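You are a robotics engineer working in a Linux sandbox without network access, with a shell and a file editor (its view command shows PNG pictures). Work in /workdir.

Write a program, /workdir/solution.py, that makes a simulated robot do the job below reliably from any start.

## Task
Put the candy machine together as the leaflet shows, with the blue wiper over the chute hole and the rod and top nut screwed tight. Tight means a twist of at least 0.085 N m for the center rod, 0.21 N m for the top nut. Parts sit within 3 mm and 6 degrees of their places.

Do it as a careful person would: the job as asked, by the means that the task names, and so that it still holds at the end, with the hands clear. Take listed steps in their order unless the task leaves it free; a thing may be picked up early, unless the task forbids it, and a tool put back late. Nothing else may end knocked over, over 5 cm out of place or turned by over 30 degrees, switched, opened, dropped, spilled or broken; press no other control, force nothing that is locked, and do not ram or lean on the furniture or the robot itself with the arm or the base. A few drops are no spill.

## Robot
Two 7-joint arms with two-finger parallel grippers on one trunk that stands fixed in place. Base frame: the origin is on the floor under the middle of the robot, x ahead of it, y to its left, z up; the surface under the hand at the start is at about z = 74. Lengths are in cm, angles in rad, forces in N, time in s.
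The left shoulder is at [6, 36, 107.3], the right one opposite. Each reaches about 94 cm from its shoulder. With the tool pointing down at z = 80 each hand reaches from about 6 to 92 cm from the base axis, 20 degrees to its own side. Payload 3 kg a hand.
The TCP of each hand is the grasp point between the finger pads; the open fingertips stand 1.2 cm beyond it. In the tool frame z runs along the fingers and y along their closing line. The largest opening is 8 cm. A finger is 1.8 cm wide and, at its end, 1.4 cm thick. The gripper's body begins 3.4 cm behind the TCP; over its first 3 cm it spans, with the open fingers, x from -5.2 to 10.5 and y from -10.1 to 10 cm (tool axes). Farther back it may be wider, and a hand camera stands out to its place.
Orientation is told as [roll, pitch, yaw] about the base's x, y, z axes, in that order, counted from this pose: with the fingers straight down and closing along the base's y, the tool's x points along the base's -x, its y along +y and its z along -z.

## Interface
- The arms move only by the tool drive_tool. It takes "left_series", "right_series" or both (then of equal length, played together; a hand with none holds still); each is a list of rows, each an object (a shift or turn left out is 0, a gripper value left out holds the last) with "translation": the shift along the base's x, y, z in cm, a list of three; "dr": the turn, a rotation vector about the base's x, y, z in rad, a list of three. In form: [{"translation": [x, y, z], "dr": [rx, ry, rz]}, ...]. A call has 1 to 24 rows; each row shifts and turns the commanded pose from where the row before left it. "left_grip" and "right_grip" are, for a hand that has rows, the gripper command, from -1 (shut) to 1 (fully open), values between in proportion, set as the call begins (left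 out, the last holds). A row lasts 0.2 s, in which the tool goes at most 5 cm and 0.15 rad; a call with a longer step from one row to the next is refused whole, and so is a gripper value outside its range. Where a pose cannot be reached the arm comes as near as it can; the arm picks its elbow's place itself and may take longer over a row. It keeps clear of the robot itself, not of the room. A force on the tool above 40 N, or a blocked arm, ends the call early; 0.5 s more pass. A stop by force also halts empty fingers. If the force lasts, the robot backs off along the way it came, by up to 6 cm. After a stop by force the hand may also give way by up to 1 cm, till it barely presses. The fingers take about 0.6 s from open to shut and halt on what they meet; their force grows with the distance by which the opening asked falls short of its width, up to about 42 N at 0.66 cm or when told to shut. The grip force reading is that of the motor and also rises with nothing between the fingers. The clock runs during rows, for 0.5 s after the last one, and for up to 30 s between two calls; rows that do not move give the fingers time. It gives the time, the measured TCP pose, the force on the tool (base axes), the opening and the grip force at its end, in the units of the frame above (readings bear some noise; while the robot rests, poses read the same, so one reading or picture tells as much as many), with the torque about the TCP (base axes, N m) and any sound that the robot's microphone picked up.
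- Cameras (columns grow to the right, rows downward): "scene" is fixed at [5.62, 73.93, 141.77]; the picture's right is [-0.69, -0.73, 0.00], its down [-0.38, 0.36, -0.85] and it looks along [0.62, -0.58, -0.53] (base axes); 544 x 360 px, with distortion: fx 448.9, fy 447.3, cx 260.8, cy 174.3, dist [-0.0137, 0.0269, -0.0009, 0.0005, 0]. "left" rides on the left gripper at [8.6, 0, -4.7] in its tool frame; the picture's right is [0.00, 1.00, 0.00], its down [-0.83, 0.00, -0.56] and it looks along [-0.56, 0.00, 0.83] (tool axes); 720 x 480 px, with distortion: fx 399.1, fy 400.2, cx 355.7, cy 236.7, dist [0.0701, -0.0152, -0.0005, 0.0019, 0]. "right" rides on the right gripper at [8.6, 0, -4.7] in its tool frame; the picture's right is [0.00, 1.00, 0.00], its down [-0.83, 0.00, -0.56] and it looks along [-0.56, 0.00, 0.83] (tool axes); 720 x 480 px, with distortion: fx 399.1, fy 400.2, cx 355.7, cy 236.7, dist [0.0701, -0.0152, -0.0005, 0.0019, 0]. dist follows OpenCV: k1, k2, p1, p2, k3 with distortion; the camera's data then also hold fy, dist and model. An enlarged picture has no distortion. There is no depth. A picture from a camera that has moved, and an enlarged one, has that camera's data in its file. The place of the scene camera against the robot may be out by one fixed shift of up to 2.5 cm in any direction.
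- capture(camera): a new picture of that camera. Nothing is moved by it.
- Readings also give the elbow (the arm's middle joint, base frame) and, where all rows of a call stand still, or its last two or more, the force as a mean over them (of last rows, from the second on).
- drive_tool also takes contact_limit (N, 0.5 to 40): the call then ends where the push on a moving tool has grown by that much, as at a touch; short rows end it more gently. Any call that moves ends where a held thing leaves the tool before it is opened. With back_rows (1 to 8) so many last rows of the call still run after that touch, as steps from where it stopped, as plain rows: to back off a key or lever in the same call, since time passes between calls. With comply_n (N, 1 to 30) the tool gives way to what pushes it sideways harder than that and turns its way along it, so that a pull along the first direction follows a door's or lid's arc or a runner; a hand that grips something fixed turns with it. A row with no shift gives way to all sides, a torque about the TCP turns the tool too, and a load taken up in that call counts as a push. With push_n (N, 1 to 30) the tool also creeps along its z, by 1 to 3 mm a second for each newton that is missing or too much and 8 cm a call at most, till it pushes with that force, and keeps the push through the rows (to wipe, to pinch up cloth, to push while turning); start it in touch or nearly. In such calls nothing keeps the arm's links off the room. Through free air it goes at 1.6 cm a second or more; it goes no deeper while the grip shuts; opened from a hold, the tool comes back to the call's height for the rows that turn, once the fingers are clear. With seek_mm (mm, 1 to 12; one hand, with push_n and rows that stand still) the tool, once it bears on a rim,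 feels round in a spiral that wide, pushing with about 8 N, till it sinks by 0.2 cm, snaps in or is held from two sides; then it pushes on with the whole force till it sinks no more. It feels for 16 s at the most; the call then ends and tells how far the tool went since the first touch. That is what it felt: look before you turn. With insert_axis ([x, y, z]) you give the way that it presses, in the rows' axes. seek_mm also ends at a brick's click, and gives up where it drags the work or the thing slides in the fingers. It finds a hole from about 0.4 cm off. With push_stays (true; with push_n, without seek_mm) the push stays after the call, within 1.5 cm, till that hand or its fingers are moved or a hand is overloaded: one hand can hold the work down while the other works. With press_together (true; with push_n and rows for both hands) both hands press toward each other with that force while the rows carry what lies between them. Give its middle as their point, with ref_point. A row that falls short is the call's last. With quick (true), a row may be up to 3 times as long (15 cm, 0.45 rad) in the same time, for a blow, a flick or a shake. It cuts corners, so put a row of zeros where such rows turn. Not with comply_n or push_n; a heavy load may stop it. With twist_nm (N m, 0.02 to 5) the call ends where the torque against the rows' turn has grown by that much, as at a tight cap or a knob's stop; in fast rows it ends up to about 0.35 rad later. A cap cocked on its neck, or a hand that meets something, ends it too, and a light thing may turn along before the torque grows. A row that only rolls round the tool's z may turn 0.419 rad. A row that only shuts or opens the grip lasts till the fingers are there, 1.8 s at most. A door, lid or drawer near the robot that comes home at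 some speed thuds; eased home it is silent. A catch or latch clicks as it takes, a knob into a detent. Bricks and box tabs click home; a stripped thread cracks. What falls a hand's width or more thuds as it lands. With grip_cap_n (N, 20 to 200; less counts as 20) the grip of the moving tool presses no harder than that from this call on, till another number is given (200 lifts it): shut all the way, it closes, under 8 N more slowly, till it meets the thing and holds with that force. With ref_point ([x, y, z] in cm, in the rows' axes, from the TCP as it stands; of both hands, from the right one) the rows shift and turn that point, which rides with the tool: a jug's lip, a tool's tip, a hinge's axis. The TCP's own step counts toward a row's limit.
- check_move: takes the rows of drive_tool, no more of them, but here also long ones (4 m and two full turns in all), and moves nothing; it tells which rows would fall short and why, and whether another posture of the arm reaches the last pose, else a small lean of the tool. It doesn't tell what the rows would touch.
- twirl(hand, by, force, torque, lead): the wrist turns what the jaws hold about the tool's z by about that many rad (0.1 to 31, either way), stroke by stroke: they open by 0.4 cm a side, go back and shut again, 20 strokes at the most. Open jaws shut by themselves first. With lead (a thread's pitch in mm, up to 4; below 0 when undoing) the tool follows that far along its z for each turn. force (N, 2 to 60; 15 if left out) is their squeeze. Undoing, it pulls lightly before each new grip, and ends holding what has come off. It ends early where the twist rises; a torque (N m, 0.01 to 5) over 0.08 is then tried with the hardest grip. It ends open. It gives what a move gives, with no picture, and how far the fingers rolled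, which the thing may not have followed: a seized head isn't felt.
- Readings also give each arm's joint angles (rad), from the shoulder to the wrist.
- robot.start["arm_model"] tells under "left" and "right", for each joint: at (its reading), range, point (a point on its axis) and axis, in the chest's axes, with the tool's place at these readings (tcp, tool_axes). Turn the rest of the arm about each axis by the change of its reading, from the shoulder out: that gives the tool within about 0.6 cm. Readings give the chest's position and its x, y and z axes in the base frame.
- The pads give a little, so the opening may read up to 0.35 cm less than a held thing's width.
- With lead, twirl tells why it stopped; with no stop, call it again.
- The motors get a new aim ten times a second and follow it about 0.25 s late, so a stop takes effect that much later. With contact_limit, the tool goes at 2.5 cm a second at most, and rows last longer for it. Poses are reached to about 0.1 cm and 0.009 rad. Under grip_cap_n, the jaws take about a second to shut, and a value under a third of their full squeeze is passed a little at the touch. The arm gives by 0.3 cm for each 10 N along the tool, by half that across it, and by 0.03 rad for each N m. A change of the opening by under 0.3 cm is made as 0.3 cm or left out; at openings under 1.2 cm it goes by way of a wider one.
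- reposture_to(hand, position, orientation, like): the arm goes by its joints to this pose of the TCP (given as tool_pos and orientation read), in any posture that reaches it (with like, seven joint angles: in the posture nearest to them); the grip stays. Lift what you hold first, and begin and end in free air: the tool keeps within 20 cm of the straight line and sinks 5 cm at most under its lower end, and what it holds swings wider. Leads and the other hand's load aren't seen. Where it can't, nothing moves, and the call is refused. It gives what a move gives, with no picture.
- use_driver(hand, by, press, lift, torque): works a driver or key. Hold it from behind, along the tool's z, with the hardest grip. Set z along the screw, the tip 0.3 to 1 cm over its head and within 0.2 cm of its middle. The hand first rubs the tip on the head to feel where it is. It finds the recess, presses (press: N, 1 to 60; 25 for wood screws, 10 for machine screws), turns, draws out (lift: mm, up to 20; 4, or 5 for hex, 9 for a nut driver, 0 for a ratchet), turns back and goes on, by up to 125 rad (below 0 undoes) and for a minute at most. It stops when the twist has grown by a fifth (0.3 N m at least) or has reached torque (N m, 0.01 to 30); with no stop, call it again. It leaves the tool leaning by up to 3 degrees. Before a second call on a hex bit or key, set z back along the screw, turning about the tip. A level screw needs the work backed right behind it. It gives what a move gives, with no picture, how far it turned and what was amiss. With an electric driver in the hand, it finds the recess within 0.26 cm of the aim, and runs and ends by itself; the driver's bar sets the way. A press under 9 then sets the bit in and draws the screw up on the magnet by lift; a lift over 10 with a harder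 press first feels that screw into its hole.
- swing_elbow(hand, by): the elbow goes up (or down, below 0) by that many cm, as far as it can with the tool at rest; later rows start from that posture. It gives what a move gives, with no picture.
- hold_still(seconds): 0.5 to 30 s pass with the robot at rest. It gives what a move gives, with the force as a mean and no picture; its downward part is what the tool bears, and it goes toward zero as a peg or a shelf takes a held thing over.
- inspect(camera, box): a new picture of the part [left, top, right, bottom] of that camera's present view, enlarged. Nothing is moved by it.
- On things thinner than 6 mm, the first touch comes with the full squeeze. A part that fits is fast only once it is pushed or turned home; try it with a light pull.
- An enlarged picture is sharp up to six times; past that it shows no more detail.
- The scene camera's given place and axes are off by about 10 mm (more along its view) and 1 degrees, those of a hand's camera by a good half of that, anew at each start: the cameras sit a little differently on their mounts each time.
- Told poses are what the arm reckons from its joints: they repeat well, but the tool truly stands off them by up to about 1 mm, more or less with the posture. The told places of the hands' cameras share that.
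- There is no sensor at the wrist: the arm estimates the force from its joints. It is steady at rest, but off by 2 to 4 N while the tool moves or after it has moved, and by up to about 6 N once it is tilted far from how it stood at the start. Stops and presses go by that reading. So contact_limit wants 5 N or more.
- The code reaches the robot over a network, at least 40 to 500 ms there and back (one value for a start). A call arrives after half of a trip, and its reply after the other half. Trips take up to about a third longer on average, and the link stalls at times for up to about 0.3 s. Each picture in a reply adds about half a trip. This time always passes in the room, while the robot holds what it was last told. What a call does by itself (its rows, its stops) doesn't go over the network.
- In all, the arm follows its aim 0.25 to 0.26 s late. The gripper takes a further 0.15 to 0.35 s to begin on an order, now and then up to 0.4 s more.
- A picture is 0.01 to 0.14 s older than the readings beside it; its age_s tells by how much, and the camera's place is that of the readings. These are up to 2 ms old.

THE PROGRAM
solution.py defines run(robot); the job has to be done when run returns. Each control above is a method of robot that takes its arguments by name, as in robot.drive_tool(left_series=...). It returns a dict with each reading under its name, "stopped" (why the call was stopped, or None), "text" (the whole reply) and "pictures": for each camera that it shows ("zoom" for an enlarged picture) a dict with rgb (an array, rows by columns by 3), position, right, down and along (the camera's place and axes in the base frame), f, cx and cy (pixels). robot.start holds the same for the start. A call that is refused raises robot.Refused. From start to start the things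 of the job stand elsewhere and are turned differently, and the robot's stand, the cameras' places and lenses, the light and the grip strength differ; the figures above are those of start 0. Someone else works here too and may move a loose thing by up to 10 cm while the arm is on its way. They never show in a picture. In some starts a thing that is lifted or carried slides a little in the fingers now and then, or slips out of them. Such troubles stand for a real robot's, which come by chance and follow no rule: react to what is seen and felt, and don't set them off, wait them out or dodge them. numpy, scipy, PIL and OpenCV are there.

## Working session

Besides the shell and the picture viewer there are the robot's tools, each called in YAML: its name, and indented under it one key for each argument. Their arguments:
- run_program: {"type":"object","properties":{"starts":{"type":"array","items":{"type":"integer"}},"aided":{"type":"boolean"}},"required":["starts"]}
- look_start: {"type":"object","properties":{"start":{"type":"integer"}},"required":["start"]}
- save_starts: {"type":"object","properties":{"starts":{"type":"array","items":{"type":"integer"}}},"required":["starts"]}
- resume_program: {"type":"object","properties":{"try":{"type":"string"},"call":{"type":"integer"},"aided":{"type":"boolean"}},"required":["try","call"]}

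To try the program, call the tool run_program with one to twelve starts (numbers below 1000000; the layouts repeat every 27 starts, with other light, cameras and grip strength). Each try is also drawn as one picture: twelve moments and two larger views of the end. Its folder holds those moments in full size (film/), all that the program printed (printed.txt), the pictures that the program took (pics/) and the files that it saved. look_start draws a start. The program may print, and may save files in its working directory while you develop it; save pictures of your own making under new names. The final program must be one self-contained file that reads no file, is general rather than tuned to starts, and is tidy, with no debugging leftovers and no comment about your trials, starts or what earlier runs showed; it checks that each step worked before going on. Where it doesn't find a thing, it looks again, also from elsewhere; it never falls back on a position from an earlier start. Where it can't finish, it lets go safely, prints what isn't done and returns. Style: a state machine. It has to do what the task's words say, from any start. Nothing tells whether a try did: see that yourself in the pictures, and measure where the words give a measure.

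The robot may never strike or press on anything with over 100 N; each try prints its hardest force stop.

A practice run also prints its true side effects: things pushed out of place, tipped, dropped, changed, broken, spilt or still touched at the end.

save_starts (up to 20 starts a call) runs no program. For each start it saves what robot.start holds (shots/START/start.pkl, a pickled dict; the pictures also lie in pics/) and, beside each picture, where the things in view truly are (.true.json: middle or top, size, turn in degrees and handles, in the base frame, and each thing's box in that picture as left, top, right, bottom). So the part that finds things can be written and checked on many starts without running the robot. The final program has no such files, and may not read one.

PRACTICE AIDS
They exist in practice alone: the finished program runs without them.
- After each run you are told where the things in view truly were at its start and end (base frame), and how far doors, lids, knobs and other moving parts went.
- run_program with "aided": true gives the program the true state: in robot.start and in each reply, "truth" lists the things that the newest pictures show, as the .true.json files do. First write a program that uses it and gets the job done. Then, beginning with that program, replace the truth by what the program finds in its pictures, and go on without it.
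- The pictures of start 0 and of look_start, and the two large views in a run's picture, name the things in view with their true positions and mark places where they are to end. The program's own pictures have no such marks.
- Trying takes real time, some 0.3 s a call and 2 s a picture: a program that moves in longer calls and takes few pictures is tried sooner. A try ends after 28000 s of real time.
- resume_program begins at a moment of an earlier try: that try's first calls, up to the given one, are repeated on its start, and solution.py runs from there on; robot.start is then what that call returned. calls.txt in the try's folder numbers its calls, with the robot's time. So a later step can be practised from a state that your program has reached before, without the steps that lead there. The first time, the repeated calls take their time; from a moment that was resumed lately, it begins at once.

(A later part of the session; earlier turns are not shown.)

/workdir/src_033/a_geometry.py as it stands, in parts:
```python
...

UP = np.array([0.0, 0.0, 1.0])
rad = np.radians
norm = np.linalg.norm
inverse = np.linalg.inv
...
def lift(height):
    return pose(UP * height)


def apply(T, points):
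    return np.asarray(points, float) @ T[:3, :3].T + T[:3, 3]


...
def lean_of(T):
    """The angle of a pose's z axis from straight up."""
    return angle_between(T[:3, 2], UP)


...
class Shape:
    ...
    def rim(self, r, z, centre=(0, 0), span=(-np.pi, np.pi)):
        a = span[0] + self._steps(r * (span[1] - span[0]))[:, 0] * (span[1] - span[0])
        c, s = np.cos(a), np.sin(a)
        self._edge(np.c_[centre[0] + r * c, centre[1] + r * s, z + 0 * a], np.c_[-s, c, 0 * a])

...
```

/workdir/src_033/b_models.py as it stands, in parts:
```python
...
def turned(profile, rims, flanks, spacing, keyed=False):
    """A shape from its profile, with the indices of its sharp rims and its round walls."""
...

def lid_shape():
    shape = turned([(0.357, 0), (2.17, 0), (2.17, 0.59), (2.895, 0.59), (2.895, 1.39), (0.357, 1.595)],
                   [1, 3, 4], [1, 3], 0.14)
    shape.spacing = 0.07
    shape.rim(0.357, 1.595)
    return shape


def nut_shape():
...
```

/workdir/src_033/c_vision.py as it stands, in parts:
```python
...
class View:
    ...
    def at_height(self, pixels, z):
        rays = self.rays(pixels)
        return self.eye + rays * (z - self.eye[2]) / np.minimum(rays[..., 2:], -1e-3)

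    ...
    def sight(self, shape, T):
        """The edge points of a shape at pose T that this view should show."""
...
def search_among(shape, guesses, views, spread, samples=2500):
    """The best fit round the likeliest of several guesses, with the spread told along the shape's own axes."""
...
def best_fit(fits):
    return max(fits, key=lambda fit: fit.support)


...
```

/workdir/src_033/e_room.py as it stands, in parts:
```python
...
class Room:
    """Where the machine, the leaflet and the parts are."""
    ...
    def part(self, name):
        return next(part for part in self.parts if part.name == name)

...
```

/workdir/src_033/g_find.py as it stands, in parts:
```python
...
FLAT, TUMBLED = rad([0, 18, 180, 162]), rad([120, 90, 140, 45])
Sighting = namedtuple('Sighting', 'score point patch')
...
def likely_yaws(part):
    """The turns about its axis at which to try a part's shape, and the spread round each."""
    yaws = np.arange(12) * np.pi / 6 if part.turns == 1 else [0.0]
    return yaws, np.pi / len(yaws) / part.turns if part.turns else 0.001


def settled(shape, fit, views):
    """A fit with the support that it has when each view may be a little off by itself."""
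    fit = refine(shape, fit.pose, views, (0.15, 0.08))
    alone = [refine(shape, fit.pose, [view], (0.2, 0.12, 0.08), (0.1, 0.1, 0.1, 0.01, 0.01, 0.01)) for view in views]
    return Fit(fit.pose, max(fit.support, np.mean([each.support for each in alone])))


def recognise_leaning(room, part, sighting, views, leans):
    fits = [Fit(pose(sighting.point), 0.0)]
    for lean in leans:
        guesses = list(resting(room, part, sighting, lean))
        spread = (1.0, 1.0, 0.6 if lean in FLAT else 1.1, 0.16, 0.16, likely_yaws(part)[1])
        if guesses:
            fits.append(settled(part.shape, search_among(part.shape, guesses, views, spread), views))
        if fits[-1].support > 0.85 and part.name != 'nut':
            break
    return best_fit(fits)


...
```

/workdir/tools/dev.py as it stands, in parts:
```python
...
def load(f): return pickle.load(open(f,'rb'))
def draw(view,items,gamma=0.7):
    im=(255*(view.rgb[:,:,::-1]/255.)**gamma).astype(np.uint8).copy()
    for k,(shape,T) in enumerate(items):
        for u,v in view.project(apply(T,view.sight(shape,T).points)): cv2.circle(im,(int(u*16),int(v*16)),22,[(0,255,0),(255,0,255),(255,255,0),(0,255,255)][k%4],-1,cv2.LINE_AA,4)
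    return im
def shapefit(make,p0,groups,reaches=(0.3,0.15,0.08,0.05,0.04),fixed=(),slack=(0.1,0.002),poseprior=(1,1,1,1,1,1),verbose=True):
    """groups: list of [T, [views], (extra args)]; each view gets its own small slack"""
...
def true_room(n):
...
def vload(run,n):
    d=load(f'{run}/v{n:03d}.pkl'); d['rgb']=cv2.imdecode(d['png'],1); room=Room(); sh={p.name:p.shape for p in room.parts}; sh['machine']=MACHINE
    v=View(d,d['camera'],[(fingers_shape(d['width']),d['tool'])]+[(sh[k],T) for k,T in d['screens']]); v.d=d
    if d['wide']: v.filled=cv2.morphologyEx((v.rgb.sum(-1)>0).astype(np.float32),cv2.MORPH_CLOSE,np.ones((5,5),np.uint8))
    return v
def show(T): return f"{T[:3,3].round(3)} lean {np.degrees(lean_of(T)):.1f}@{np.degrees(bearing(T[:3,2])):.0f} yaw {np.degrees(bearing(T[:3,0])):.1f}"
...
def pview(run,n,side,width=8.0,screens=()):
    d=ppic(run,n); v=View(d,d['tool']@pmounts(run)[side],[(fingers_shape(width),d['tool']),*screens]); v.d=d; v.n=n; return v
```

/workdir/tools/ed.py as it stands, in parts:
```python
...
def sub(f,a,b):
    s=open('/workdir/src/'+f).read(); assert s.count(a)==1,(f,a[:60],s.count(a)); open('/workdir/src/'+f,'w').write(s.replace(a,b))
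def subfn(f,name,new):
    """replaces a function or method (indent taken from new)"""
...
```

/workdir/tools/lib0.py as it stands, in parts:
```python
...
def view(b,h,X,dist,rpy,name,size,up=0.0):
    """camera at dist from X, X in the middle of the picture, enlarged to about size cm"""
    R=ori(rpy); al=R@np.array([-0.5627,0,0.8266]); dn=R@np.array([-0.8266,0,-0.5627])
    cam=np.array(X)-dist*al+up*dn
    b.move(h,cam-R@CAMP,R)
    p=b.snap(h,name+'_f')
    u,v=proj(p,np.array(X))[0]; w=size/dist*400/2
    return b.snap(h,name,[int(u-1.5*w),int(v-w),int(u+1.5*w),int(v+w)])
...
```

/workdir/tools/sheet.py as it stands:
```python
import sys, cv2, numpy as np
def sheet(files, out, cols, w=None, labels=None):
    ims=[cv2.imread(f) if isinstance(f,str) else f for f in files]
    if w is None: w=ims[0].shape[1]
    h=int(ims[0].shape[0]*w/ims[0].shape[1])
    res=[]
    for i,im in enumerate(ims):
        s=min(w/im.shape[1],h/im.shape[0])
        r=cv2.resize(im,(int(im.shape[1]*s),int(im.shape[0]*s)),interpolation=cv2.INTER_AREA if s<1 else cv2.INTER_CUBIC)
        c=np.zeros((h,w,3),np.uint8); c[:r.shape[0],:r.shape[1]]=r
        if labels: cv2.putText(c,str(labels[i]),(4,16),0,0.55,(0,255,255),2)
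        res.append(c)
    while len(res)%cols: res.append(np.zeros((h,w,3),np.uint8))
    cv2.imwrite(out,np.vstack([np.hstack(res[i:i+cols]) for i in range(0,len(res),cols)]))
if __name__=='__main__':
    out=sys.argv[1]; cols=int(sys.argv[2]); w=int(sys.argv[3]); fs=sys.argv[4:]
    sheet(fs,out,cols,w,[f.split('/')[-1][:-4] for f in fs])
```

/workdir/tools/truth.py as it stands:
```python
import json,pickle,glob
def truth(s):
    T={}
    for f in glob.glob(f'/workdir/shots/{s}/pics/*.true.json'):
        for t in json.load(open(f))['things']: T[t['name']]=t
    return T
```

View /workdir/runs/033_start301/film.png

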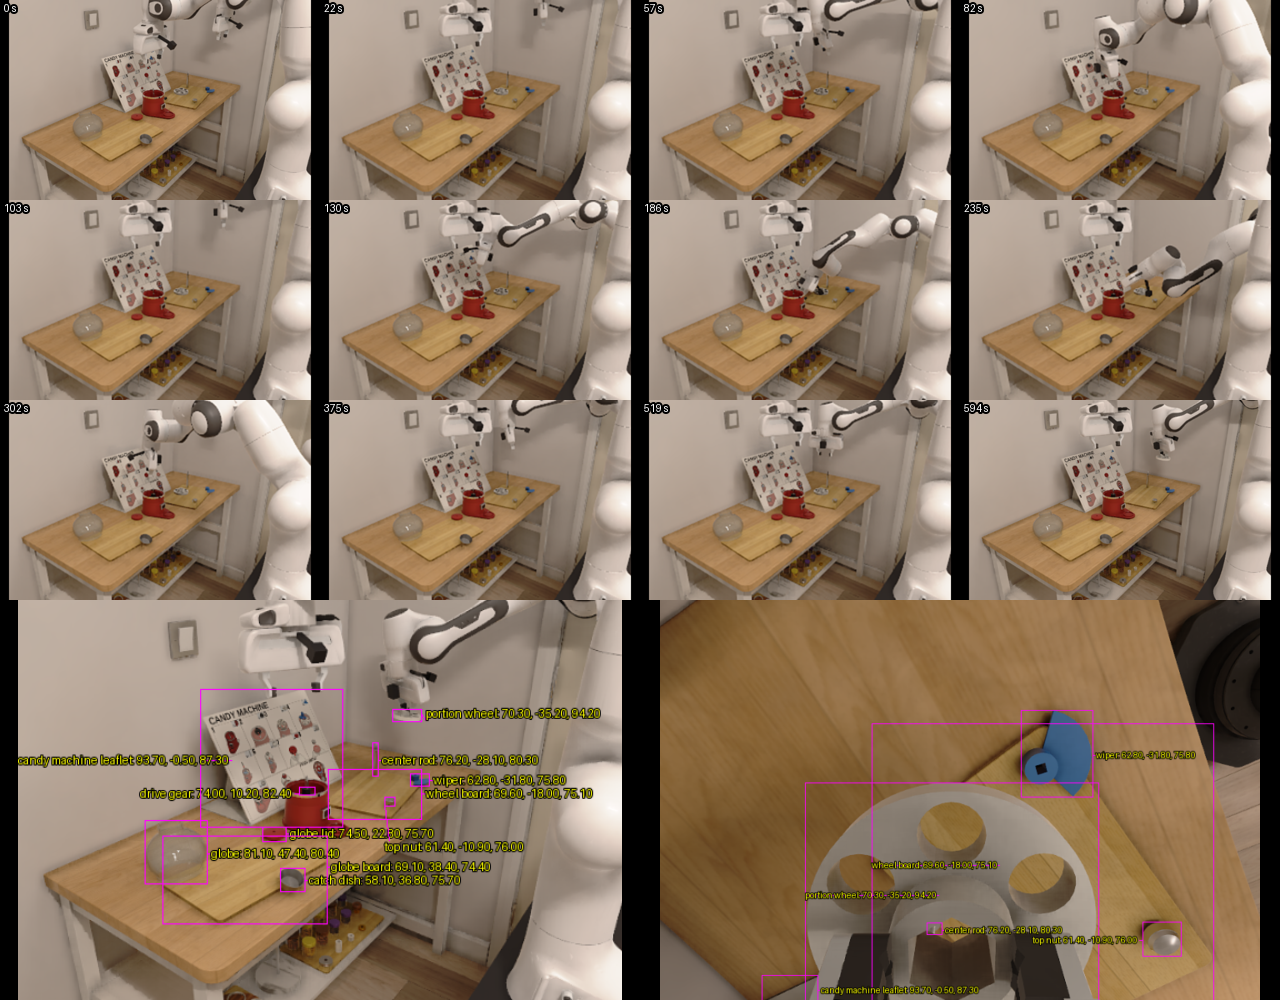

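```bash
cd /workdir/runs/033_start309/pics; ls | grep png | tr '\n' ' ' | cut -c700-1300; cd ../../033_start301/pics; python /workdir/tools/sheet.py /tmp/b.png 4 400 170_zoom.png 186_zoom.png 205_zoom.png 207_zoom.png
```

```text
zoom.png 255_zoom.png 262_zoom.png 271_zoom.png 282_left.png 284_zoom.png 289_zoom.png 295_right.png 301_left.png 308_zoom.png 312_zoom.png 319_left.png 321_zoom.png 325_zoom.png 332_right.png 336_right.png 340_zoom.png 344_zoom.png 351_left.png 353_zoom.png 357_zoom.png 363_right.png 368_right.png 372_zoom.png 376_zoom.png 383_left.png 385_zoom.png 389_zoom.png 395_right.png 400_right.png 404_zoom.png 408_zoom.png 415_left.png 417_zoom.png 421_zoom.png 427_right.png 431_right.png 435_zoom.png 440_zoom.png 446_left.png 448_zoom.png 453_zoom.png 459_right.png 463_right.png 467_zoom.png 471_zoom.
```

View /tmp/b.png

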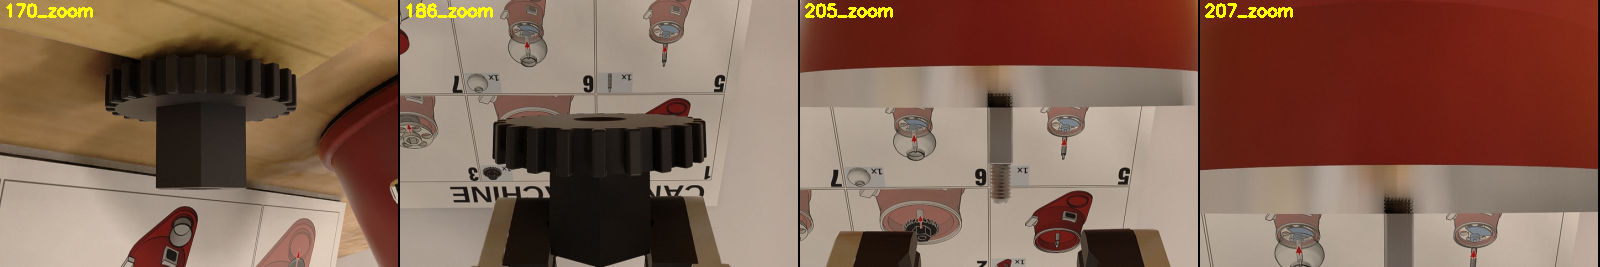

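```bash
cd /workdir/runs/033_start309/pics; python /workdir/tools/sheet.py /tmp/b.png 4 400 271_zoom.png 295_right.png 308_zoom.png 312_zoom.png
```

```text
(no output)
```

View /tmp/b.png

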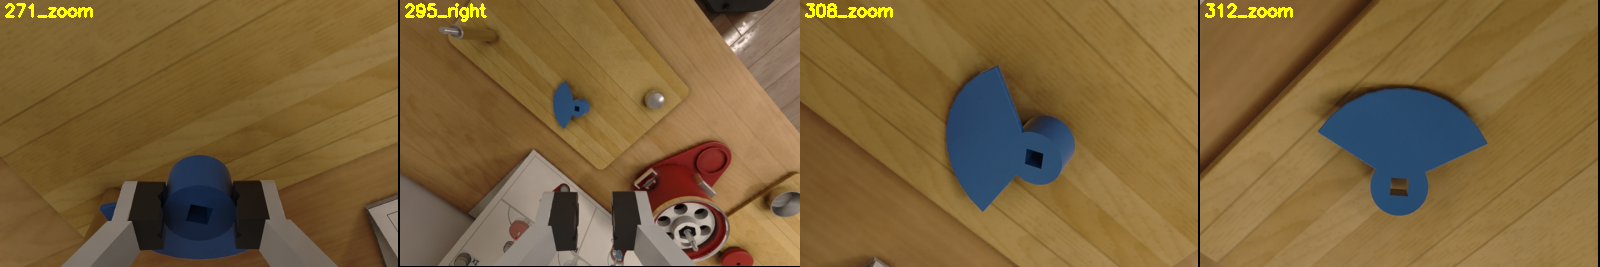

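```bash
cd /workdir; cat > /tmp/t.py <<'E'
from dev import *
run='033_start300'
def make(p):
    return turned([(0.357,p['zf']),(p['ri'],p['zf']),(p['ri'],0),(p['rc'],0),(p['ro'],p['zc']),(p['ro'],0.59),(2.895,0.59),(2.895,1.39),(0.357,1.595)],[0,1,2,3,4,5,6,7,8],[4,6],0.1)
p0=dict(zf=0.6,ri=1.95,rc=2.17,ro=2.37,zc=0.2)
room=true_room(3); lid=room.part('lid'); G=[]
for ns in ((587,591),(737,741),(786,792)):
    V=[pview(run,n,'right') for n in ns]
    c=np.mean([v.at_height((v.size-1)/2,75.5) for v in V],0)
    f=recognise_leaning(room,lid,Sighting(1,c,lid.patch),V,rad([180,162])); print(f.support,show(f.pose)); G.append([f.pose,V])
p,Ts,R,D=shapefit(make,p0,G,reaches=(0.2,0.15,0.1,0.08,0.05,0.04))
sheet([draw(v,[(s,T)])[60:420,120:600] for v,s,T in R[:3]]+[draw(v,[])[60:420,120:600] for v,s,T in R[:3]],'/tmp/a.png',3,620)
E
tools/py /tmp/t.py
```

```text
0.883065078111583 [ 79.748 -50.977  75.599] lean 179.9@-110 yaw 10.7
0.8828944165175011 [ 79.744 -51.023  75.649] lean 179.7@164 yaw -7.1
0.8749959273336763 [ 79.194 -50.411  75.516] lean 178.4@146 yaw 4.3
zf=0.594(0.002) ri=1.892(0.001) rc=2.145(0.001) ro=2.300(0.001) zc=0.195(0.001)
```

View /tmp/a.png

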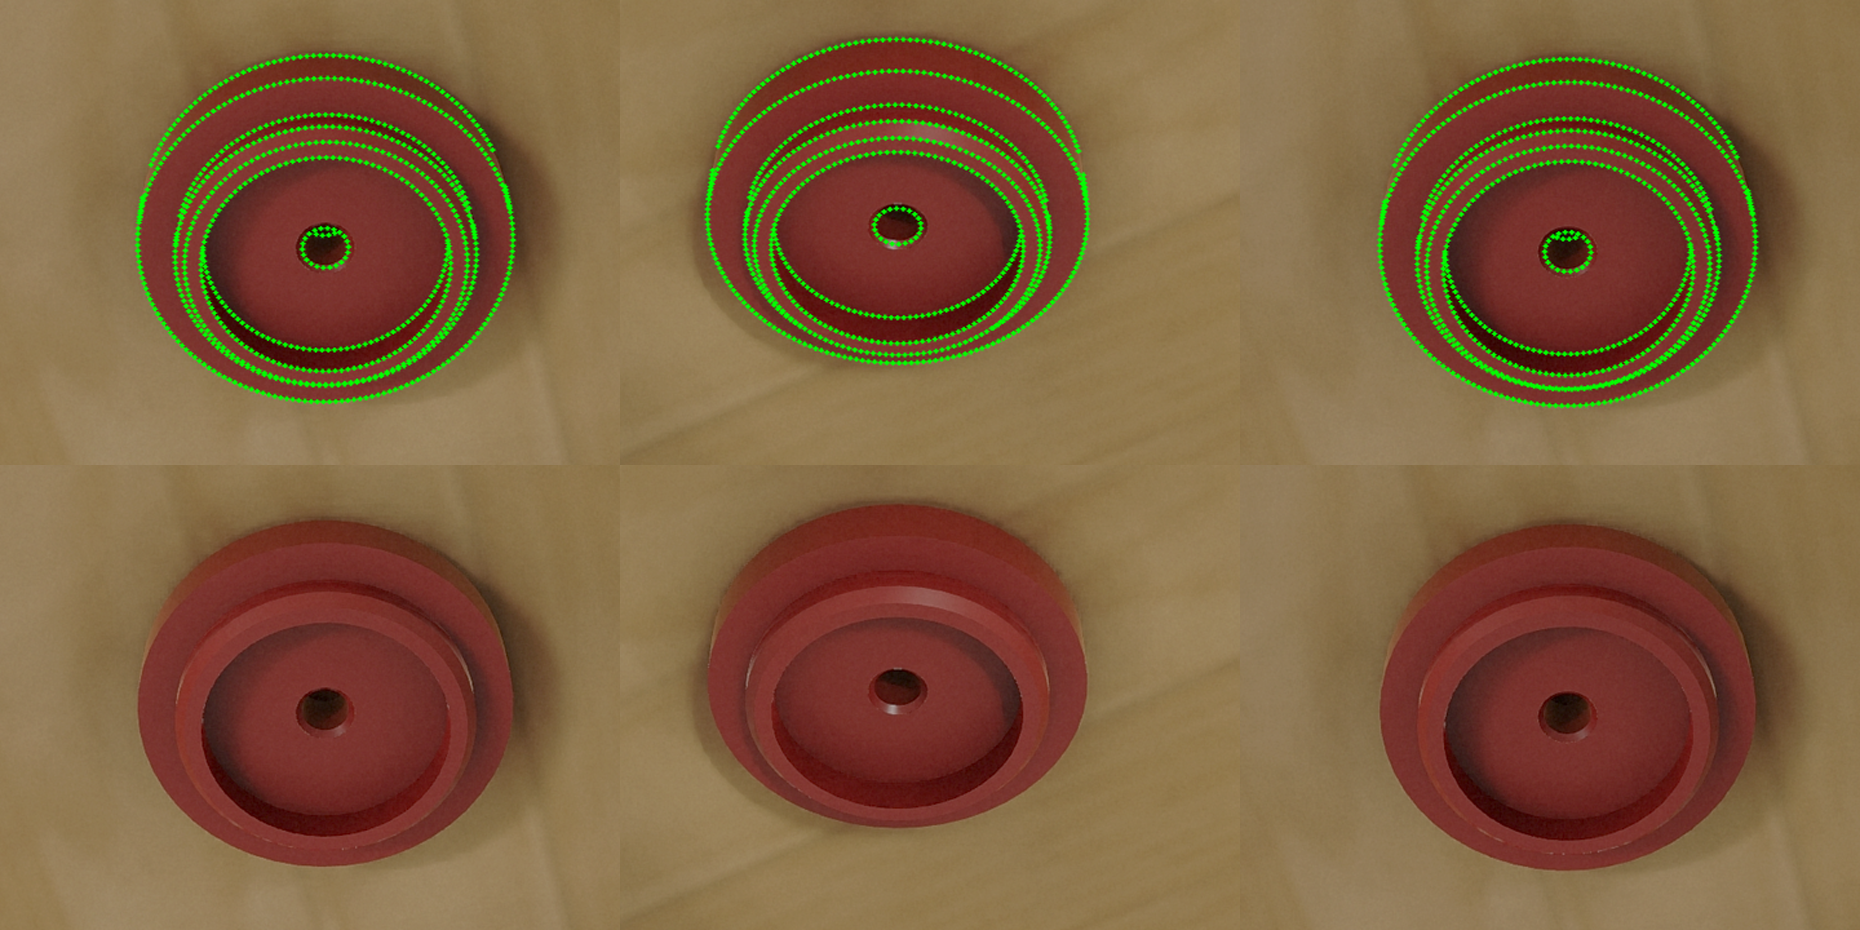

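```bash
cd /workdir; cat tools/bench_rec.py tools/bench_drop.py; cat tools/ed.py; sed -n 120,175p exp/common.py; ls runs | tr '\n' ' '
```

```text
from dev import *
import os, multiprocessing as mp
def cases(pat):
    out=[]
    for f in sorted(glob.glob(f'/workdir/runs/{pat}/f*_recognise.pkl')):
        d=load(f); d['guess']=d['guess'][1] if isinstance(d['guess'],tuple) else d['guess']; d['run']=os.path.dirname(f); out.append(d)
    return out
def one(d):
    n=int(d['run'].split('start')[-1])%27; views=[vload(d['run'],k) for k in d['views']]
    room=Room(); room.machine=room.frame=views[0].d['machine']; part=room.part(d['name'])
    t=np.array(truth(n)[NAMES[part.name]]['centre']); near=norm((t-d['guess'])[:2])<4
    t0=time.process_time(); fit=recognise(room,part,Sighting(0,d['guess'],part.patch),views,bool(os.environ.get('FALLEN')))
    err=apply(fit.pose,part.shape.middle)-t
    return (d['name'],near,f"{os.path.basename(d['run'])} v{d['views'][0]} {d['name']:6s} {'TRUE ' if near else 'other'} old {d['support']:.2f} new {fit.support:.2f} lean {np.degrees(lean_of(fit.pose)):.0f} err {err.round(2)} {time.process_time()-t0:.1f}s",fit.support,lean_of(fit.pose))
if __name__=='__main__':
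    C=[c for p in sys.argv[1].split(',') for c in cases(p) if len(sys.argv)<3 or c['name'] in sys.argv[2].split(',')]
    with mp.Pool(2) as P: R=P.map(one,C,1)
    for name in NAMES:
        for near in (True,False):
            S=sorted([r for r in R if r[0]==name and r[1]==near],key=lambda r:r[3]*(1 if near else -1))
            if S: print(name,near,len(S),np.round([r[3] for r in S[:14]],2)); [print('     ',r[2]) for i,r in enumerate(S) if i<2 or near and r[4]>0.6 and name!='nut']
from dev import *
import os, multiprocessing as mp
def one(f):
    d=load(f); run=os.path.dirname(f); views=[vload(run,k) for k in d['close']]; wide=[vload(run,k) for k in d['wide']]
    st=sorted(glob.glob(run+'/s*_find_*.state')); 
    job=None
    for s in st:
        if load(s)['n']==d['wide'][0]-1: job=job_at(s)
    room=job.room; part=room.part(d['name']); t=np.array(d['truth']['centre'])
    found=sightings(room,wide,part,part.patch)
    if part.lying: found=sorted(found+sightings(room,wide,part,part.lying),key=lambda e:-e.score)
    near=[i for i,s in enumerate(found) if norm((s.point-t)[:2])<(5.5 if part.name=='rod' else 3)]
    sg=found[near[0]] if near else Sighting(0,t,part.lying or part.patch)
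    t0=time.process_time(); fit=recognise(room,part,sg,views,True)
    pickle.dump((f,fit.pose),open('/tmp/fit_'+run[-7:].strip('_')+os.path.basename(f),'wb'))
    return f"{run[14:]} {os.path.basename(f)[4:7]} {part.name:5s} tilt {d['truth'].get('tilt')} rank {near} {[round(s.score,2) for s in found]} s={fit.support:.2f} lean {np.degrees(lean_of(fit.pose)):.0f} err {(apply(fit.pose,part.shape.middle)-t).round(1)} {time.process_time()-t0:.0f}s"
if __name__=='__main__':
    F=sorted(glob.glob('/workdir/runs/024_*/drop*.pkl'))
    F=[f for f in F if len(sys.argv)<2 or load(f)['name'] in sys.argv[1]]
    with mp.Pool(2) as P:
        for r in P.imap(one,F): print(r,flush=True)
import re
def sub(f,a,b):
    s=open('/workdir/src/'+f).read(); assert s.count(a)==1,(f,a[:60],s.count(a)); open('/workdir/src/'+f,'w').write(s.replace(a,b))
def subfn(f,name,new):
    """replaces a function or method (indent taken from new)"""
    s=open('/workdir/src/'+f).read(); new=new.strip('\n'); L=s.split('\n')
    idx=[i for i,l in enumerate(L) if re.match(r'\s*def %s\('%name,l)]; assert len(idx)==1,(name,idx)
    i=idx[0]; ind=len(L[i])-len(L[i].lstrip()); j=i+1
    while j<len(L) and (not L[j].strip() or len(L[j])-len(L[j].lstrip())>ind): j+=1
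    while not L[j-1].strip(): j-=1
    open('/workdir/src/'+f,'w').write('\n'.join(L[:i]+new.split('\n')+L[j:]))
    return x
_SKIP=('model','robot','worker','room','hands','parts','reply','shape','patch','lying','grip','thread','under','drums','stops','gate','name','turns')
def _objs(job): return [job,job.worker,job.room,*job.worker.hands,*job.room.parts]
def save_state(job,state):
    S=dict(state=state,calls=_calls[0],n=_n[0],objs=[{k:_plain(v,job) for k,v in vars(o).items() if k not in _SKIP} for o in _objs(job)],views=[v.n for v in job.worker.overview])
    pickle.dump(S,open(f's{_calls[0]:04d}_{state.lower()}_{job.part.name if job.part else ""}.state','wb'))
def _statelog(name):
    fn=getattr(Job,name)
    def w(self):
        _room[0]=self.room; save_state(self,name.upper())
        log(f'== {name.upper()} {self.part.name if self.part else ""} call {_calls[0]} t={_now[0]:.0f}')
        try: return fn(self)
        except (Trouble,self.robot.Refused) as e: log('!! TROUBLE',e); raise
        except Exception: log(traceback.format_exc()); raise
    setattr(Job,name,w)
for _s in State:
    if _s is not State.END: _statelog(_s.name.lower())
def resume(robot):
    r=robot.hold_still(seconds=0.5)
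    S=min(pickle.loads(zlib.decompress(base64.b64decode(STATE))),key=lambda S:sum(norm(o['measured'][:3,3]-r[o['side']+'_tool_pos']) for o in S['objs'][3:5]))
    robot.start=S['start']; job=Job(robot); _room[0]=job.room
    for o,d in zip(_objs(job),S['objs']): vars(o).update({k:_rich(v,job,S['views']) for k,v in d.items()})
    _calls[0]=S['calls']+1; _n[0]=S['n']
    for h in job.worker.hands: h.note(r)
    return job,State[S['state']]
def run(robot):
    robot=Counting(robot)
    if STATE is None:
        s=robot.start; pickle.dump({k:v for k,v in s.items() if k not in('pictures','truth')}|dict(pictures={c:{k:v for k,v in p.items() if k!='rgb'} for c,p in s['pictures'].items()}),open('start.state','wb'))
        Job(robot).run()
    else:
        job,state=resume(robot); pickle.dump(robot.start,open('start.state','wb')); job.run(state)
    log('END t',_now[0],'calls',_calls[0])
003_start0 004_start0 005_start0 006_start0 006_start11 006_start4 007_start0 008_start0 008_start1 008_start6 009_start0 009_start1 010_start14 010_start2 010_start20 011_start14 012_start14 013_start14 014_start14 015_start14 016_start14 017_start14 018_start2 019_start0 019_start1 019_start2 019_start22 019_start6 019_start9 020_start0 021_start9 022_start27 022_start28 022_start29 022_start30 022_start31 022_start33 022_start35 022_start40 022_start43 022_start46 022_start49 022_start53 023_start54 023_start56 023_start62 023_start76 024_start12 024_start15 024_start3 024_start7 025_start17 025_start23 025_start26 025_start82 026_start82 030_start5006 030_start5007 030_start5012 030_start5022 030_start5032 030_start82 031_start102 031_start105 031_start106 031_start5006 031_start5012 031_start5017 031_start5022 031_start5024 031_start5032 031_start82 031_start86 031_start99 032_start200 032_start201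 032_start202 032_start203 032_start204 032_start205 032_start206 032_start207 032_start208 032_start209 032_start210 032_start211 033_start300 033_start301 033_start303 033_start304 033_start305 033_start306 033_start309 033_start310 033_start312 033_start313 033_start316 033_start320 
```

```bash
cd /workdir; python - <<'E'
import sys; sys.path.insert(0,'/workdir/tools')
from ed import *
subfn('b_models.py','lid_shape','''
def lid_shape():
    shape = turned([(0.357, 0.59), (1.89, 0.59), (1.89, 0), (2.145, 0), (2.3, 0.195), (2.3, 0.59), (2.895, 0.59),
                    (2.895, 1.39), (0.357, 1.595)], range(8), [4, 6], 0.14)
    shape.spacing = 0.07
    shape.rim(0.357, 1.595)
    return shape
''')
E
cat > tools/bench_lean.py <<'E'
from dev import *
import multiprocessing as mp
def count(shape,T,views): return sum(len(v.sight(shape,T).points) for v in views)
def setup(c):
    kind=c[0]
    if kind=='plain':
        _,run,name,ns,side,tilt=c; views=[pview(run,n,s) for n,s in zip(ns,side)]; room=true_room(int(run.split('start')[-1])%27); part=room.part(name)
        t=np.mean([v.at_height((v.size-1)/2,75.6) for v in views],0); return room,part,Sighting(0,t,part.patch),views,tilt
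    if kind=='drop':
        f=c[1]; d=load(f); run=os.path.dirname(f); views=[vload(run,k) for k in d['close']]; room=Room(); room.machine=room.frame=views[0].d['machine']; part=room.part(d['name'])
        t=np.array(d['truth']['centre'])+[0.3,-0.3,0]; return room,part,Sighting(0,t,part.lying or part.patch),views,d['truth'].get('tilt')
    f=c[1]; d=load(f); run=os.path.dirname(f); views=[vload(run,k) for k in d['views']]; room=Room(); room.machine=room.frame=views[0].d['machine']; part=room.part(d['name'])
    return room,part,Sighting(0,d['guess'][1],part.patch),views,round(np.degrees(lean_of(d['fit'])))
def cases():
    C=[('plain','033_start300','lid',ns,('right',)*2,180) for ns in ((587,591),(737,741),(786,792))]+[('plain','033_start300','lid',(98,103),('left',)*2,0)]
    C+=[('plain','033_start309','wiper',ns,('right',)*2,160) for ns in ((308,312),(340,344))]
    C+=[('drop',f) for f in sorted(glob.glob('/workdir/runs/024_*/drop*.pkl')) if load(f)['name'] not in('rod',)]
    for f in sorted(glob.glob('/workdir/runs/03[12]_*/f*_recognise.pkl')):
        d=load(f)
        if isinstance(d['guess'],tuple) and d['support']>0.58 and d['name']!='rod' and (lean_of(d['fit'])>0.5 or '031_start50' in f): C.append(('log',f))
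    return C
def one(c):
    room,part,S,views,tilt=setup(c); out=[]
    for lean in (np.r_[FLAT,TUMBLED] if 40<tilt<150 else FLAT):
        f=recognise_leaning(room,part,S,views,[lean]); out.append((round(np.degrees(lean_of(f.pose))),round(float(f.support),2),count(part.shape,f.pose,views)))
    return c,part.name,tilt,out
if __name__=='__main__':
    C=cases(); print(len(C))
    with mp.Pool(2) as P: R=P.map(one,C,1)
    pickle.dump(R,open('/tmp/lean.pkl','wb'))
E
time OMP_NUM_THREADS=1 OPENBLAS_NUM_THREADS=1 timeout 3000 tools/py tools/bench_lean.py
```

```text
104
Still running in the background as job /tmp/bash_jobs.1000/fd7e269eae5a (pid 2258).
```

```bash
cd /workdir; cat > /tmp/r.py <<'E'
import pickle,numpy as np
R=pickle.load(open('/tmp/lean.pkl','rb'))
def ok(o,t): return abs(o[0]-t)<25
rules={'support':lambda o:o[1],'ev.5':lambda o:(o[1]-.5)*o[2],'ev.6':lambda o:(o[1]-.6)*o[2],'sq.4':lambda o:(o[1]-.4)*o[2]**.5,'pw.25':lambda o:o[1]*o[2]**.25,'pw.33':lambda o:o[1]*o[2]**.33}
for k,f in rules.items(): print(k,[(n,t) for c,n,t,out in R if not ok(max(out,key=f),t)])
for name in ('gear','wheel','wiper','globe','lid','nut','dish'):
    L=[]
    for c,n,t,out in R:
        if n!=name: continue
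        g=max([o for o in out if ok(o,t)],key=lambda o:o[1],default=(0,0,1)); b=max([o for o in out if not ok(o,t)],key=lambda o:o[1],default=(0,0,1))
        L.append((g[1]-b[1],t,g,b))
    L.sort(); print(name,len(L))
    for l in L[:4]+[l for l in L[4:] if l[1]<30][:1]: print('    ',l[1:])
E
python /tmp/r.py
```

```text
support [('nut', 180), ('lid', 178)]
ev.5 [('nut', 180), ('lid', 178)]
ev.6 [('nut', 180), ('lid', 178)]
sq.4 [('nut', 180), ('lid', 178)]
pw.25 [('nut', 180), ('lid', 178)]
pw.33 [('nut', 180), ('lid', 178)]
gear 20
     (18, (18, 0.88, 1101), (162, 0.79, 849))
     (0, (0, 0.86, 1047), (179, 0.75, 784))
     (0, (0, 0.89, 1040), (180, 0.78, 802))
     (12, (11, 0.87, 1072), (169, 0.76, 836))
     (17, (17, 0.9, 1005), (163, 0.79, 774))
wheel 17
     (0, (0, 0.93, 1381), (180, 0.79, 1257))
     (0, (0, 0.94, 1377), (180, 0.79, 1255))
     (0, (0, 0.93, 1381), (178, 0.78, 1254))
     (0, (0, 0.93, 1391), (180, 0.78, 1256))
     (0, (0, 0.94, 1384), (180, 0.78, 1255))
wiper 16
     (0, (0, 0.9, 670), (179, 0.65, 546))
     (0, (0, 0.9, 640), (177, 0.64, 530))
     (0, (0, 0.91, 660), (177, 0.64, 523))
     (1, (1, 0.89, 653), (179, 0.62, 543))
     (0, (0, 0.91, 647), (178, 0.63, 535))
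globe 9
     (0, (0, 1.01, 1934), (177, 0.71, 1883))
     (158, (158, 0.92, 1739), (7, 0.6, 1920))
     (0, (0, 0.97, 1934), (174, 0.6, 1840))
     (0, (1, 0.99, 1934), (172, 0.6, 1838))
     (0, (0, 0.99, 1934), (168, 0.59, 1835))
lid 15
     (178, (177, 0.42, 1160), (4, 0.83, 450))
     (180, (179, 0.93, 1153), (1, 0.88, 452))
     (180, (179, 0.93, 1154), (0, 0.88, 451))
     (180, (179, 0.93, 1152), (2, 0.87, 452))
     (5, (7, 0.67, 429), (177, 0.42, 1146))
nut 17
     (180, (0, 0, 1), (0, 0.0, 479))
     (179, (179, 0.87, 629), (1, 0.67, 480))
     (179, (179, 0.88, 629), (7, 0.64, 480))
     (131, (133, 0.8, 510), (2, 0.55, 481))
     (0, (0, 0.96, 482), (178, 0.61, 571))
dish 10
     (20, (22, 0.79, 687), (164, 0.47, 377))
     (0, (1, 0.86, 656), (179, 0.51, 355))
     (1, (1, 0.86, 655), (156, 0.49, 363))
     (1, (1, 0.88, 655), (157, 0.5, 378))
     (0, (0, 0.86, 655), (159, 0.47, 374))
```

```bash
cd /workdir; python - <<'E'
import sys; sys.path.insert(0,'/workdir/tools')
from ed import *
sub('g_find.py',"if fits[-1].support > 0.85 and part.name != 'nut':","if fits[-1].support > 0.85:")
subfn('g_find.py','recognise','''
def right_way_up(part, fit, views):
    """A part has much the same outline either way up. Gives the fit or its reverse, whichever explains more."""
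    def evidence(each):
        return each.support * sum(len(view.sight(part.shape, each.pose).points) for view in views) ** 0.2

    _, bottom, top, *_ = part.drums[0]
    reverse = fit.pose @ lift(bottom + top) @ OVERTURN
    spread = (0.25, 0.25, 0.6, 0.1, 0.1, likely_yaws(part)[1])
    return max(fit, settled(part.shape, search_among(part.shape, [reverse], views, spread), views), key=evidence)


def recognise(room, part, sighting, views, fallen):
    """The best fit of a part at a sighting: either way up, flat or on an edge, and if it may have fallen, on its side."""
    leans = np.r_[FLAT, TUMBLED] if fallen else FLAT
    fit = recognise_leaning(room, part, sighting, views, leans)
    if 0.3 < fit.support < 0.75:
        closer = sighting._replace(point=apply(fit.pose, np.mean(sighting.patch.marks, 0)))
        fit = best_fit([fit, recognise_leaning(room, part, closer, views, leans)])
    return right_way_up(part, fit, views)
''')
sub('a_geometry.py',"UP = np.array([0.0, 0.0, 1.0])\n","UP = np.array([0.0, 0.0, 1.0])\nOVERTURN = np.diag([1.0, -1.0, -1.0, 1.0])\n")
E
cat > tools/bench_rec2.py <<'E'
from bench_lean import *
def one(c):
    room,part,S,views,tilt=setup(c); t=time.process_time(); f=recognise(room,part,S,views,40<tilt<150)
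    return part.name,tilt,round(np.degrees(lean_of(f.pose))),round(float(f.support),2),round(time.process_time()-t)
if __name__=='__main__':
    with mp.Pool(2) as P: R=P.map(one,cases(),1)
    print('bad',[r for r in R if abs(r[1]-r[2])>6 or r[3]<0.75]); print(np.mean([r[4] for r in R]))
E
time OMP_NUM_THREADS=1 OPENBLAS_NUM_THREADS=1 timeout 570 tools/py tools/bench_rec2.py
```

```text
real	9m30.023s
user	0m0.657s
sys	0m0.071s
```

```bash
cd /workdir; pkill -f bench_rec2; (OMP_NUM_THREADS=1 OPENBLAS_NUM_THREADS=1 nohup tools/py tools/bench_rec2.py > /tmp/rec2.txt 2>&1 &); sleep 5; cat tools/sim.py | head -150
```

```text
"""offline kinematic sim with faked vision: sim.py layouts [move] [drop] [seed]"""
from dev import *
import types, io, contextlib, os
class Refused(Exception): pass
def fk(m,ch,q):
    T=pose(ch); P=[];A=[]
    for p,a,d in zip(m['P'],m['A'],q-m['at']):
        P.append(apply(T,p)); A.append(T[:3,:3]@a); R=cv2.Rodrigues(a*d)[0]; T=T@pose(p-R@p,R)
    return np.array(P),np.array(A),T@m['T']
class Sim:
    Refused=Refused
    def __init__(s,n,seed,move=0,drop=0):
        s.start=load(f'/workdir/shots/{n}/start.pkl'); s.ch=np.array(s.start['chest position']); s.true=true_room(n); s.rng=np.random.default_rng(seed*100+n)
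        s.move,s.drop=move,drop; s.dropped=[]; s.notes=[]; s.t=0; s.emax=-9; s.swings=0; s.state=''; s.held={}; s.turned=Counter(); s.near=99; s.j2=9; s.hh=99
        if n%27 in (2,22): p=s.true.part('nut'); p.pose=p.pose@lift(2.25)@pose(rotation=turn([np.pi,0,0]))
        s.m={};s.q={};s.cmd={};s.w={}
        for k in ('left','right'):
            m=s.m[k]=dict(s.start['arm_model'][k]); m.update(P=np.array(m['point']),A=unit(np.array(m['axis'])),at=np.array(m['at']),T=pose(m['tcp'],Rotation.from_matrix(np.array(m['tool_axes']).T).as_matrix()),R=np.array(m['range']))
            s.q[k]=np.array(s.start[k+'_joint angles']); s.cmd[k]=s.tool(k); s.w[k]=8.0
        s.start=dict(s.start,**s.reply())
    def tool(s,k): return fk(s.m[k],s.ch,s.q[k])[2]
    def reply(s,stopped=None,mz=0):
        r=dict(stopped=stopped,text='',t=s.t)
        for k in s.q:
            P,A,T=fk(s.m[k],s.ch,s.q[k])
            r.update({k+'_tool_pos':T[:3,3],k+'_orientation':Rotation.from_matrix(T[:3,:3]@DOWN).as_euler('xyz'),k+'_width':s.w[k],k+'_force':[0,0,0],k+'_wrist_torque':[0,0,mz],k+'_joint angles':s.q[k],k+'_elbow':P[3]})
        return r
    def ik(s,k,q,T):
        m=s.m[k]
        for it in range(8):
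            P,A,X=fk(m,s.ch,q); e=np.r_[(T-X)[:3,3]/100,turn_of(T@inverse(X))]
            if norm(e)<3e-4: break
            J=np.r_[np.cross(A,X[:3,3]-P).T/100,A.T]; free=np.ones(7)
            for _ in range(2):
                Jf=J*free; d=Jf.T@np.linalg.solve(Jf@Jf.T+1e-4*np.eye(6),e); d*=min(1,0.3/max(abs(d).max(),1e-9))
                bad=(q+d<m['R'][:,0]+.02)|(q+d>m['R'][:,1]-.02)
                if not bad.any(): break
                free[bad]=0
            q=np.clip(q+d,m['R'][:,0]+.02,m['R'][:,1]-.02)
        return q,norm(e[:3])>0.005 or norm(e[3:])>0.04
    def step(s,T,row): return pose(T[:3,3]+row['translation'],turn(row['dr'])@T[:3,:3])
    def check_move(s,**a):
        k='left' if 'left_series' in a else 'right'; q,T=s.q[k],s.cmd[k]
        for row in a[k+'_series']:
            n=int(max(norm(row['translation'])/4,norm(row['dr'])/.13))+1
            for i in range(n):
                T=s.step(T,{x:np.array(row[x])/n for x in row}); q,short=s.ik(k,q,T)
            if short: s.note('check short'); return dict(text='fall short')
        return dict(text='ok')
    def note(s,x):
        x=f'[{s.state}] {x}'
        if x not in s.notes: s.notes.append(x)
    def hold_still(s,seconds): s.t+=seconds; return s.reply()
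    def swing_elbow(s,hand,by):
        k=hand; s.swings+=1; q=s.q[k]; T=s.tool(k); s.t+=1.5
        for _ in range(60):
            P,A,X=fk(s.m[k],s.ch,q); n=np.linalg.svd(np.r_[np.cross(A,X[:3,3]-P).T/100,A.T])[2][-1]
            v=(np.cross(A[:3],P[3]-P[:3])*n[:3,None]).sum(0)
            if abs(v[2])<0.15*norm(v): break
            q=s.ik(k,q+0.03*n*np.sign(v[2]),T)[0]
        s.q[k]=q; s.cmd[k]=s.tool(k); return s.reply()
    def ground(s,p,T):
        if p.on_post() and s.true.over_well(T) or not p.on_post() and norm((T-s.true.machine@p.seat)[:2,3])<1:
            return T[2,3]-74-p.seat[2,3]-(max(p.thread.length-s.turned[p.name]*.1/6.283,0) if p.thread else 0)
        return apply(T,p.points())[:,2].min()-74.45
    def drive_tool(s,**a):
        k='left' if 'left_series' in a else 'right'; stopped=None; mz=0; s.t+=0.8
        if k+'_grip' in a:
            w=(a[k+'_grip']+1)*4
            if w>s.w[k]: s.held.pop(k,None); s.w[k]=w
            elif k not in s.held:
                s.w[k]=w; T=s.tool(k)
                for p in s.true.parts:
                    L=apply(inverse(p.pose),T[:3,3])
                    if w==0 and s.job.part and np.hypot(*L[:2])<1.7 and -1.5<L[2]<p.shape.height+1.3 and (not p.placed or p.name==s.job.part.name):
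                        s.held[k]=(p,inverse(T)@p.pose); s.w[k]=(p.grip if p.name=='rod' else p.under if p.under and abs(apply(inverse(p.pose),apply(T,.75*UP))[2]-p.under.z-.75)<abs(apply(inverse(p.pose),apply(T,.75*UP))[2]-p.grip.z+.75) else p.grip).width-0.1
        for row in a[k+'_series']:
            if norm(row['translation'])>5 or norm(row['dr'])>0.15: raise Refused('long row')
            T=s.cmd[k]=s.step(s.cmd[k],row); s.q[k],short=s.ik(k,s.q[k],T); s.t+=0.2
            if short: s.cmd[k]=s.tool(k); s.note('short'); break
            P=fk(s.m[k],s.ch,s.q[k])[0]; e=(P[3]-P[0])[1]*(1 if k=='left' else -1); s.j2=min(s.j2,s.q[k][1])
            ey=apply(inverse(s.true.machine),P[3])[1]
            if k=='right' and e>s.emax: s.emax,s.eat=e,f'{s.state} y={ey:.0f} j={s.q[k].round(1)}'
            if k=='right' and ey>52: s.note(f'ELBOW at wall {apply(inverse(s.true.machine),P[3]).round(-1)}')
            pts=np.r_[HAND_BODY,finger_points(s.w[k])]; p=None
            if k in s.held:
                p,H=s.held[k]
                if p.placed and p.thread and 'SCREW' in s.state:
                    s.turned[p.name]-=row['dr'][2]; mz=0.3*(s.turned[p.name]>37.7)
                    p.pose=shifted(p.pose,-s.ground(p,p.pose)*UP)
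                else:
                    p.pose=T@H; g=s.ground(p,p.pose); p.placed=False
                    if g<-0.01 and row['translation'][2]<0 and 'contact_limit' in a:
                        s.cmd[k]=shifted(T,-g*UP); s.q[k]=s.ik(k,s.q[k],s.cmd[k])[0]; p.pose=s.cmd[k]@H; stopped='touch'; p.placed=norm((p.pose-s.true.machine@p.seat)[:2,3])<1; break
                    if s.drop and 'contact_limit' not in a and g>3 and s.rng.random()<0.035 and p.name in os.environ.get('ONLY',p.name) and p.name not in s.dropped and not s.dropped.append(p.name) and 35<apply(inverse(s.true.machine),T[:3,3])[0]*-1+55:
                        s.drop-=1; s.held.pop(k); s.w[k]=0; s.scatter(p,5,True); stopped='left'; break
            c=s.true.clearance(T[None],pts,p or s.job.part and s.true.part(s.job.part.name),0.0)[0]
            if c<-0.1: s.note(f'HIT {k} {c:.0f}')
            o='left' if k=='right' else 'right'; Po=fk(s.m[o],s.ch,s.q[o]); 
            if 'PASS' in s.state:
                d=distance_to(body_solids(Po[2])+finger_solids(Po[2],s.w[o]),apply(T,pts))
                if d<0.1: s.note(f'HANDS {d:.1f}')
            else:
                line=lambda P,X:np.r_[np.linspace(P[3],P[4],8),np.linspace(P[6],X[:3,3],5),apply(X,[[0,8,-7],[0,-8,-7],[8,0,-6]])]
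                d=norm(line(P,T)[:,None]-line(Po[0],Po[2]),axis=-1).min()
                if d<s.hh: s.hh,s.hat=d,f'{s.state} {k} {T[:3,3].round(0)}'
        return s.reply(stopped,mz)
    def scatter(s,p,far,tumble=False):
        old=p.pose
        for i in range(300):
            R=turn(UP*s.rng.uniform(0,6.3))@(old[:3,:3] if not tumble else turn([rad(s.rng.choice(dict(rod=[90,90,83,100],nut=[0,180,131,90,45],gear=[0,120,124,180],lid=[0,180,108],dish=[0,180,20],globe=[0,0,60,90]).get(p.name,[0,20]))),0,0]))
            T=pose(rotation=R); at=apply(old,p.shape.middle)+s.rng.uniform(0.4,1)*(far+i/30)*heading(s.rng.uniform(0,6.3))
            at=at-apply(T,p.shape.middle); at[2]=74.45-apply(T,p.points())[:,2].min(); T=shifted(T,at)
            L=apply(inverse(s.true.machine),apply(T,p.points()))
            if s.true.clearance(T[None],p.points(),p,-3)[0]>0.3 and L[:,0].max()<21: p.pose=T; s.note(f'{"dropped" if tumble else "moved"} {p.name} to {apply(inverse(s.true.machine),p.middle()).round(0)[:2]} lean {np.degrees(lean_of(T)):.0f}'); return
SIM=[None]
def _truth(shape):
    s=SIM[0]; shape=shape[-1] if isinstance(shape,list) else shape
    if shape is MACHINE or shape is FITTED_ROD: return s.true.machine
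    for p,q in zip(s.job.room.parts,s.true.parts):
        if p.shape is shape: return q.pose
    return s.true.machine@pose([-10.5,apply(inverse(s.true.machine),s.true.leaflet[0].corners.mean(0))[1],0])
def refine(shape,T,views,*a,**k):
    X=_truth(shape); return Fit(X,.9) if norm((X-T)[:3,3])<1.5 or getattr(shape,'radius',0)>20 else Fit(T,.2)
search=refine
def sees(v,x):
    c=apply(inverse(v.camera),x); return c[2]>0 and abs(c[0]/c[2])<.85 and -.6<c[1]/c[2]<.45
def machine_guesses(v,z): return [SIM[0].true.machine] if sees(v,apply(SIM[0].true.machine,[0,0,5])) else []
def table_bounds(*a): return (-31,22,-55,65)
def sightings(room,views,part,patch,*a,**k):
    p=SIM[0].true.part(part.name); x=apply(p.pose,patch.marks[0])
    return [Sighting(1,x,patch)] if any(sees(v,x) for v in views) and abs(x[2]-74-patch.height)<3 else []
def recognise(room,part,sg,views,*a):
    p=SIM[0].true.part(part.name); return Fit(p.pose,.9 if norm((apply(p.pose,sg.patch.marks[0])-sg.point)[:2])<3 else .2)
def recognise_at_seat(room,part,views):
    p=SIM[0].true.part(part.name); return Fit(p.pose,.9 if norm((p.pose-room.machine@p.seat)[:2,3])<1 else .2)
def plain_spots(room,views,r): return [(SIM[0].rng.random(),apply(room.frame,[x,y,0])) for x in range(-3,14,4) for y in range(-45,50,6)]
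import dev
for _k in 'refine search machine_guesses table_bounds sightings recognise recognise_at_seat plain_spots'.split(): setattr(dev,_k,globals()[_k])
def _look(h,point=None,size=None,screens=()):
    SIM[0].t+=2; C=h.measured@h.mount; v=types.SimpleNamespace(camera=C,eye=C[:3,3]); v.project=lambda x:x; v.contains=lambda x,m:sees(v,x); return v
Hand.look=_look
def _cal(h): h.mount=NOMINAL_MOUNT.copy(); return 1
Hand.calibrate=_cal
_gtb=Crew.go_to_best
def _go(c,options):
    s=SIM[0]; r=_gtb(c,options)
    if s.move and sys._getframe(1).f_code.co_name=='reach_round' and 'SCREW' not in s.state and s.rng.random()<0.25:
        s.move-=1; s.scatter(s.true.part(s.job.part.name),10)
    return r
```

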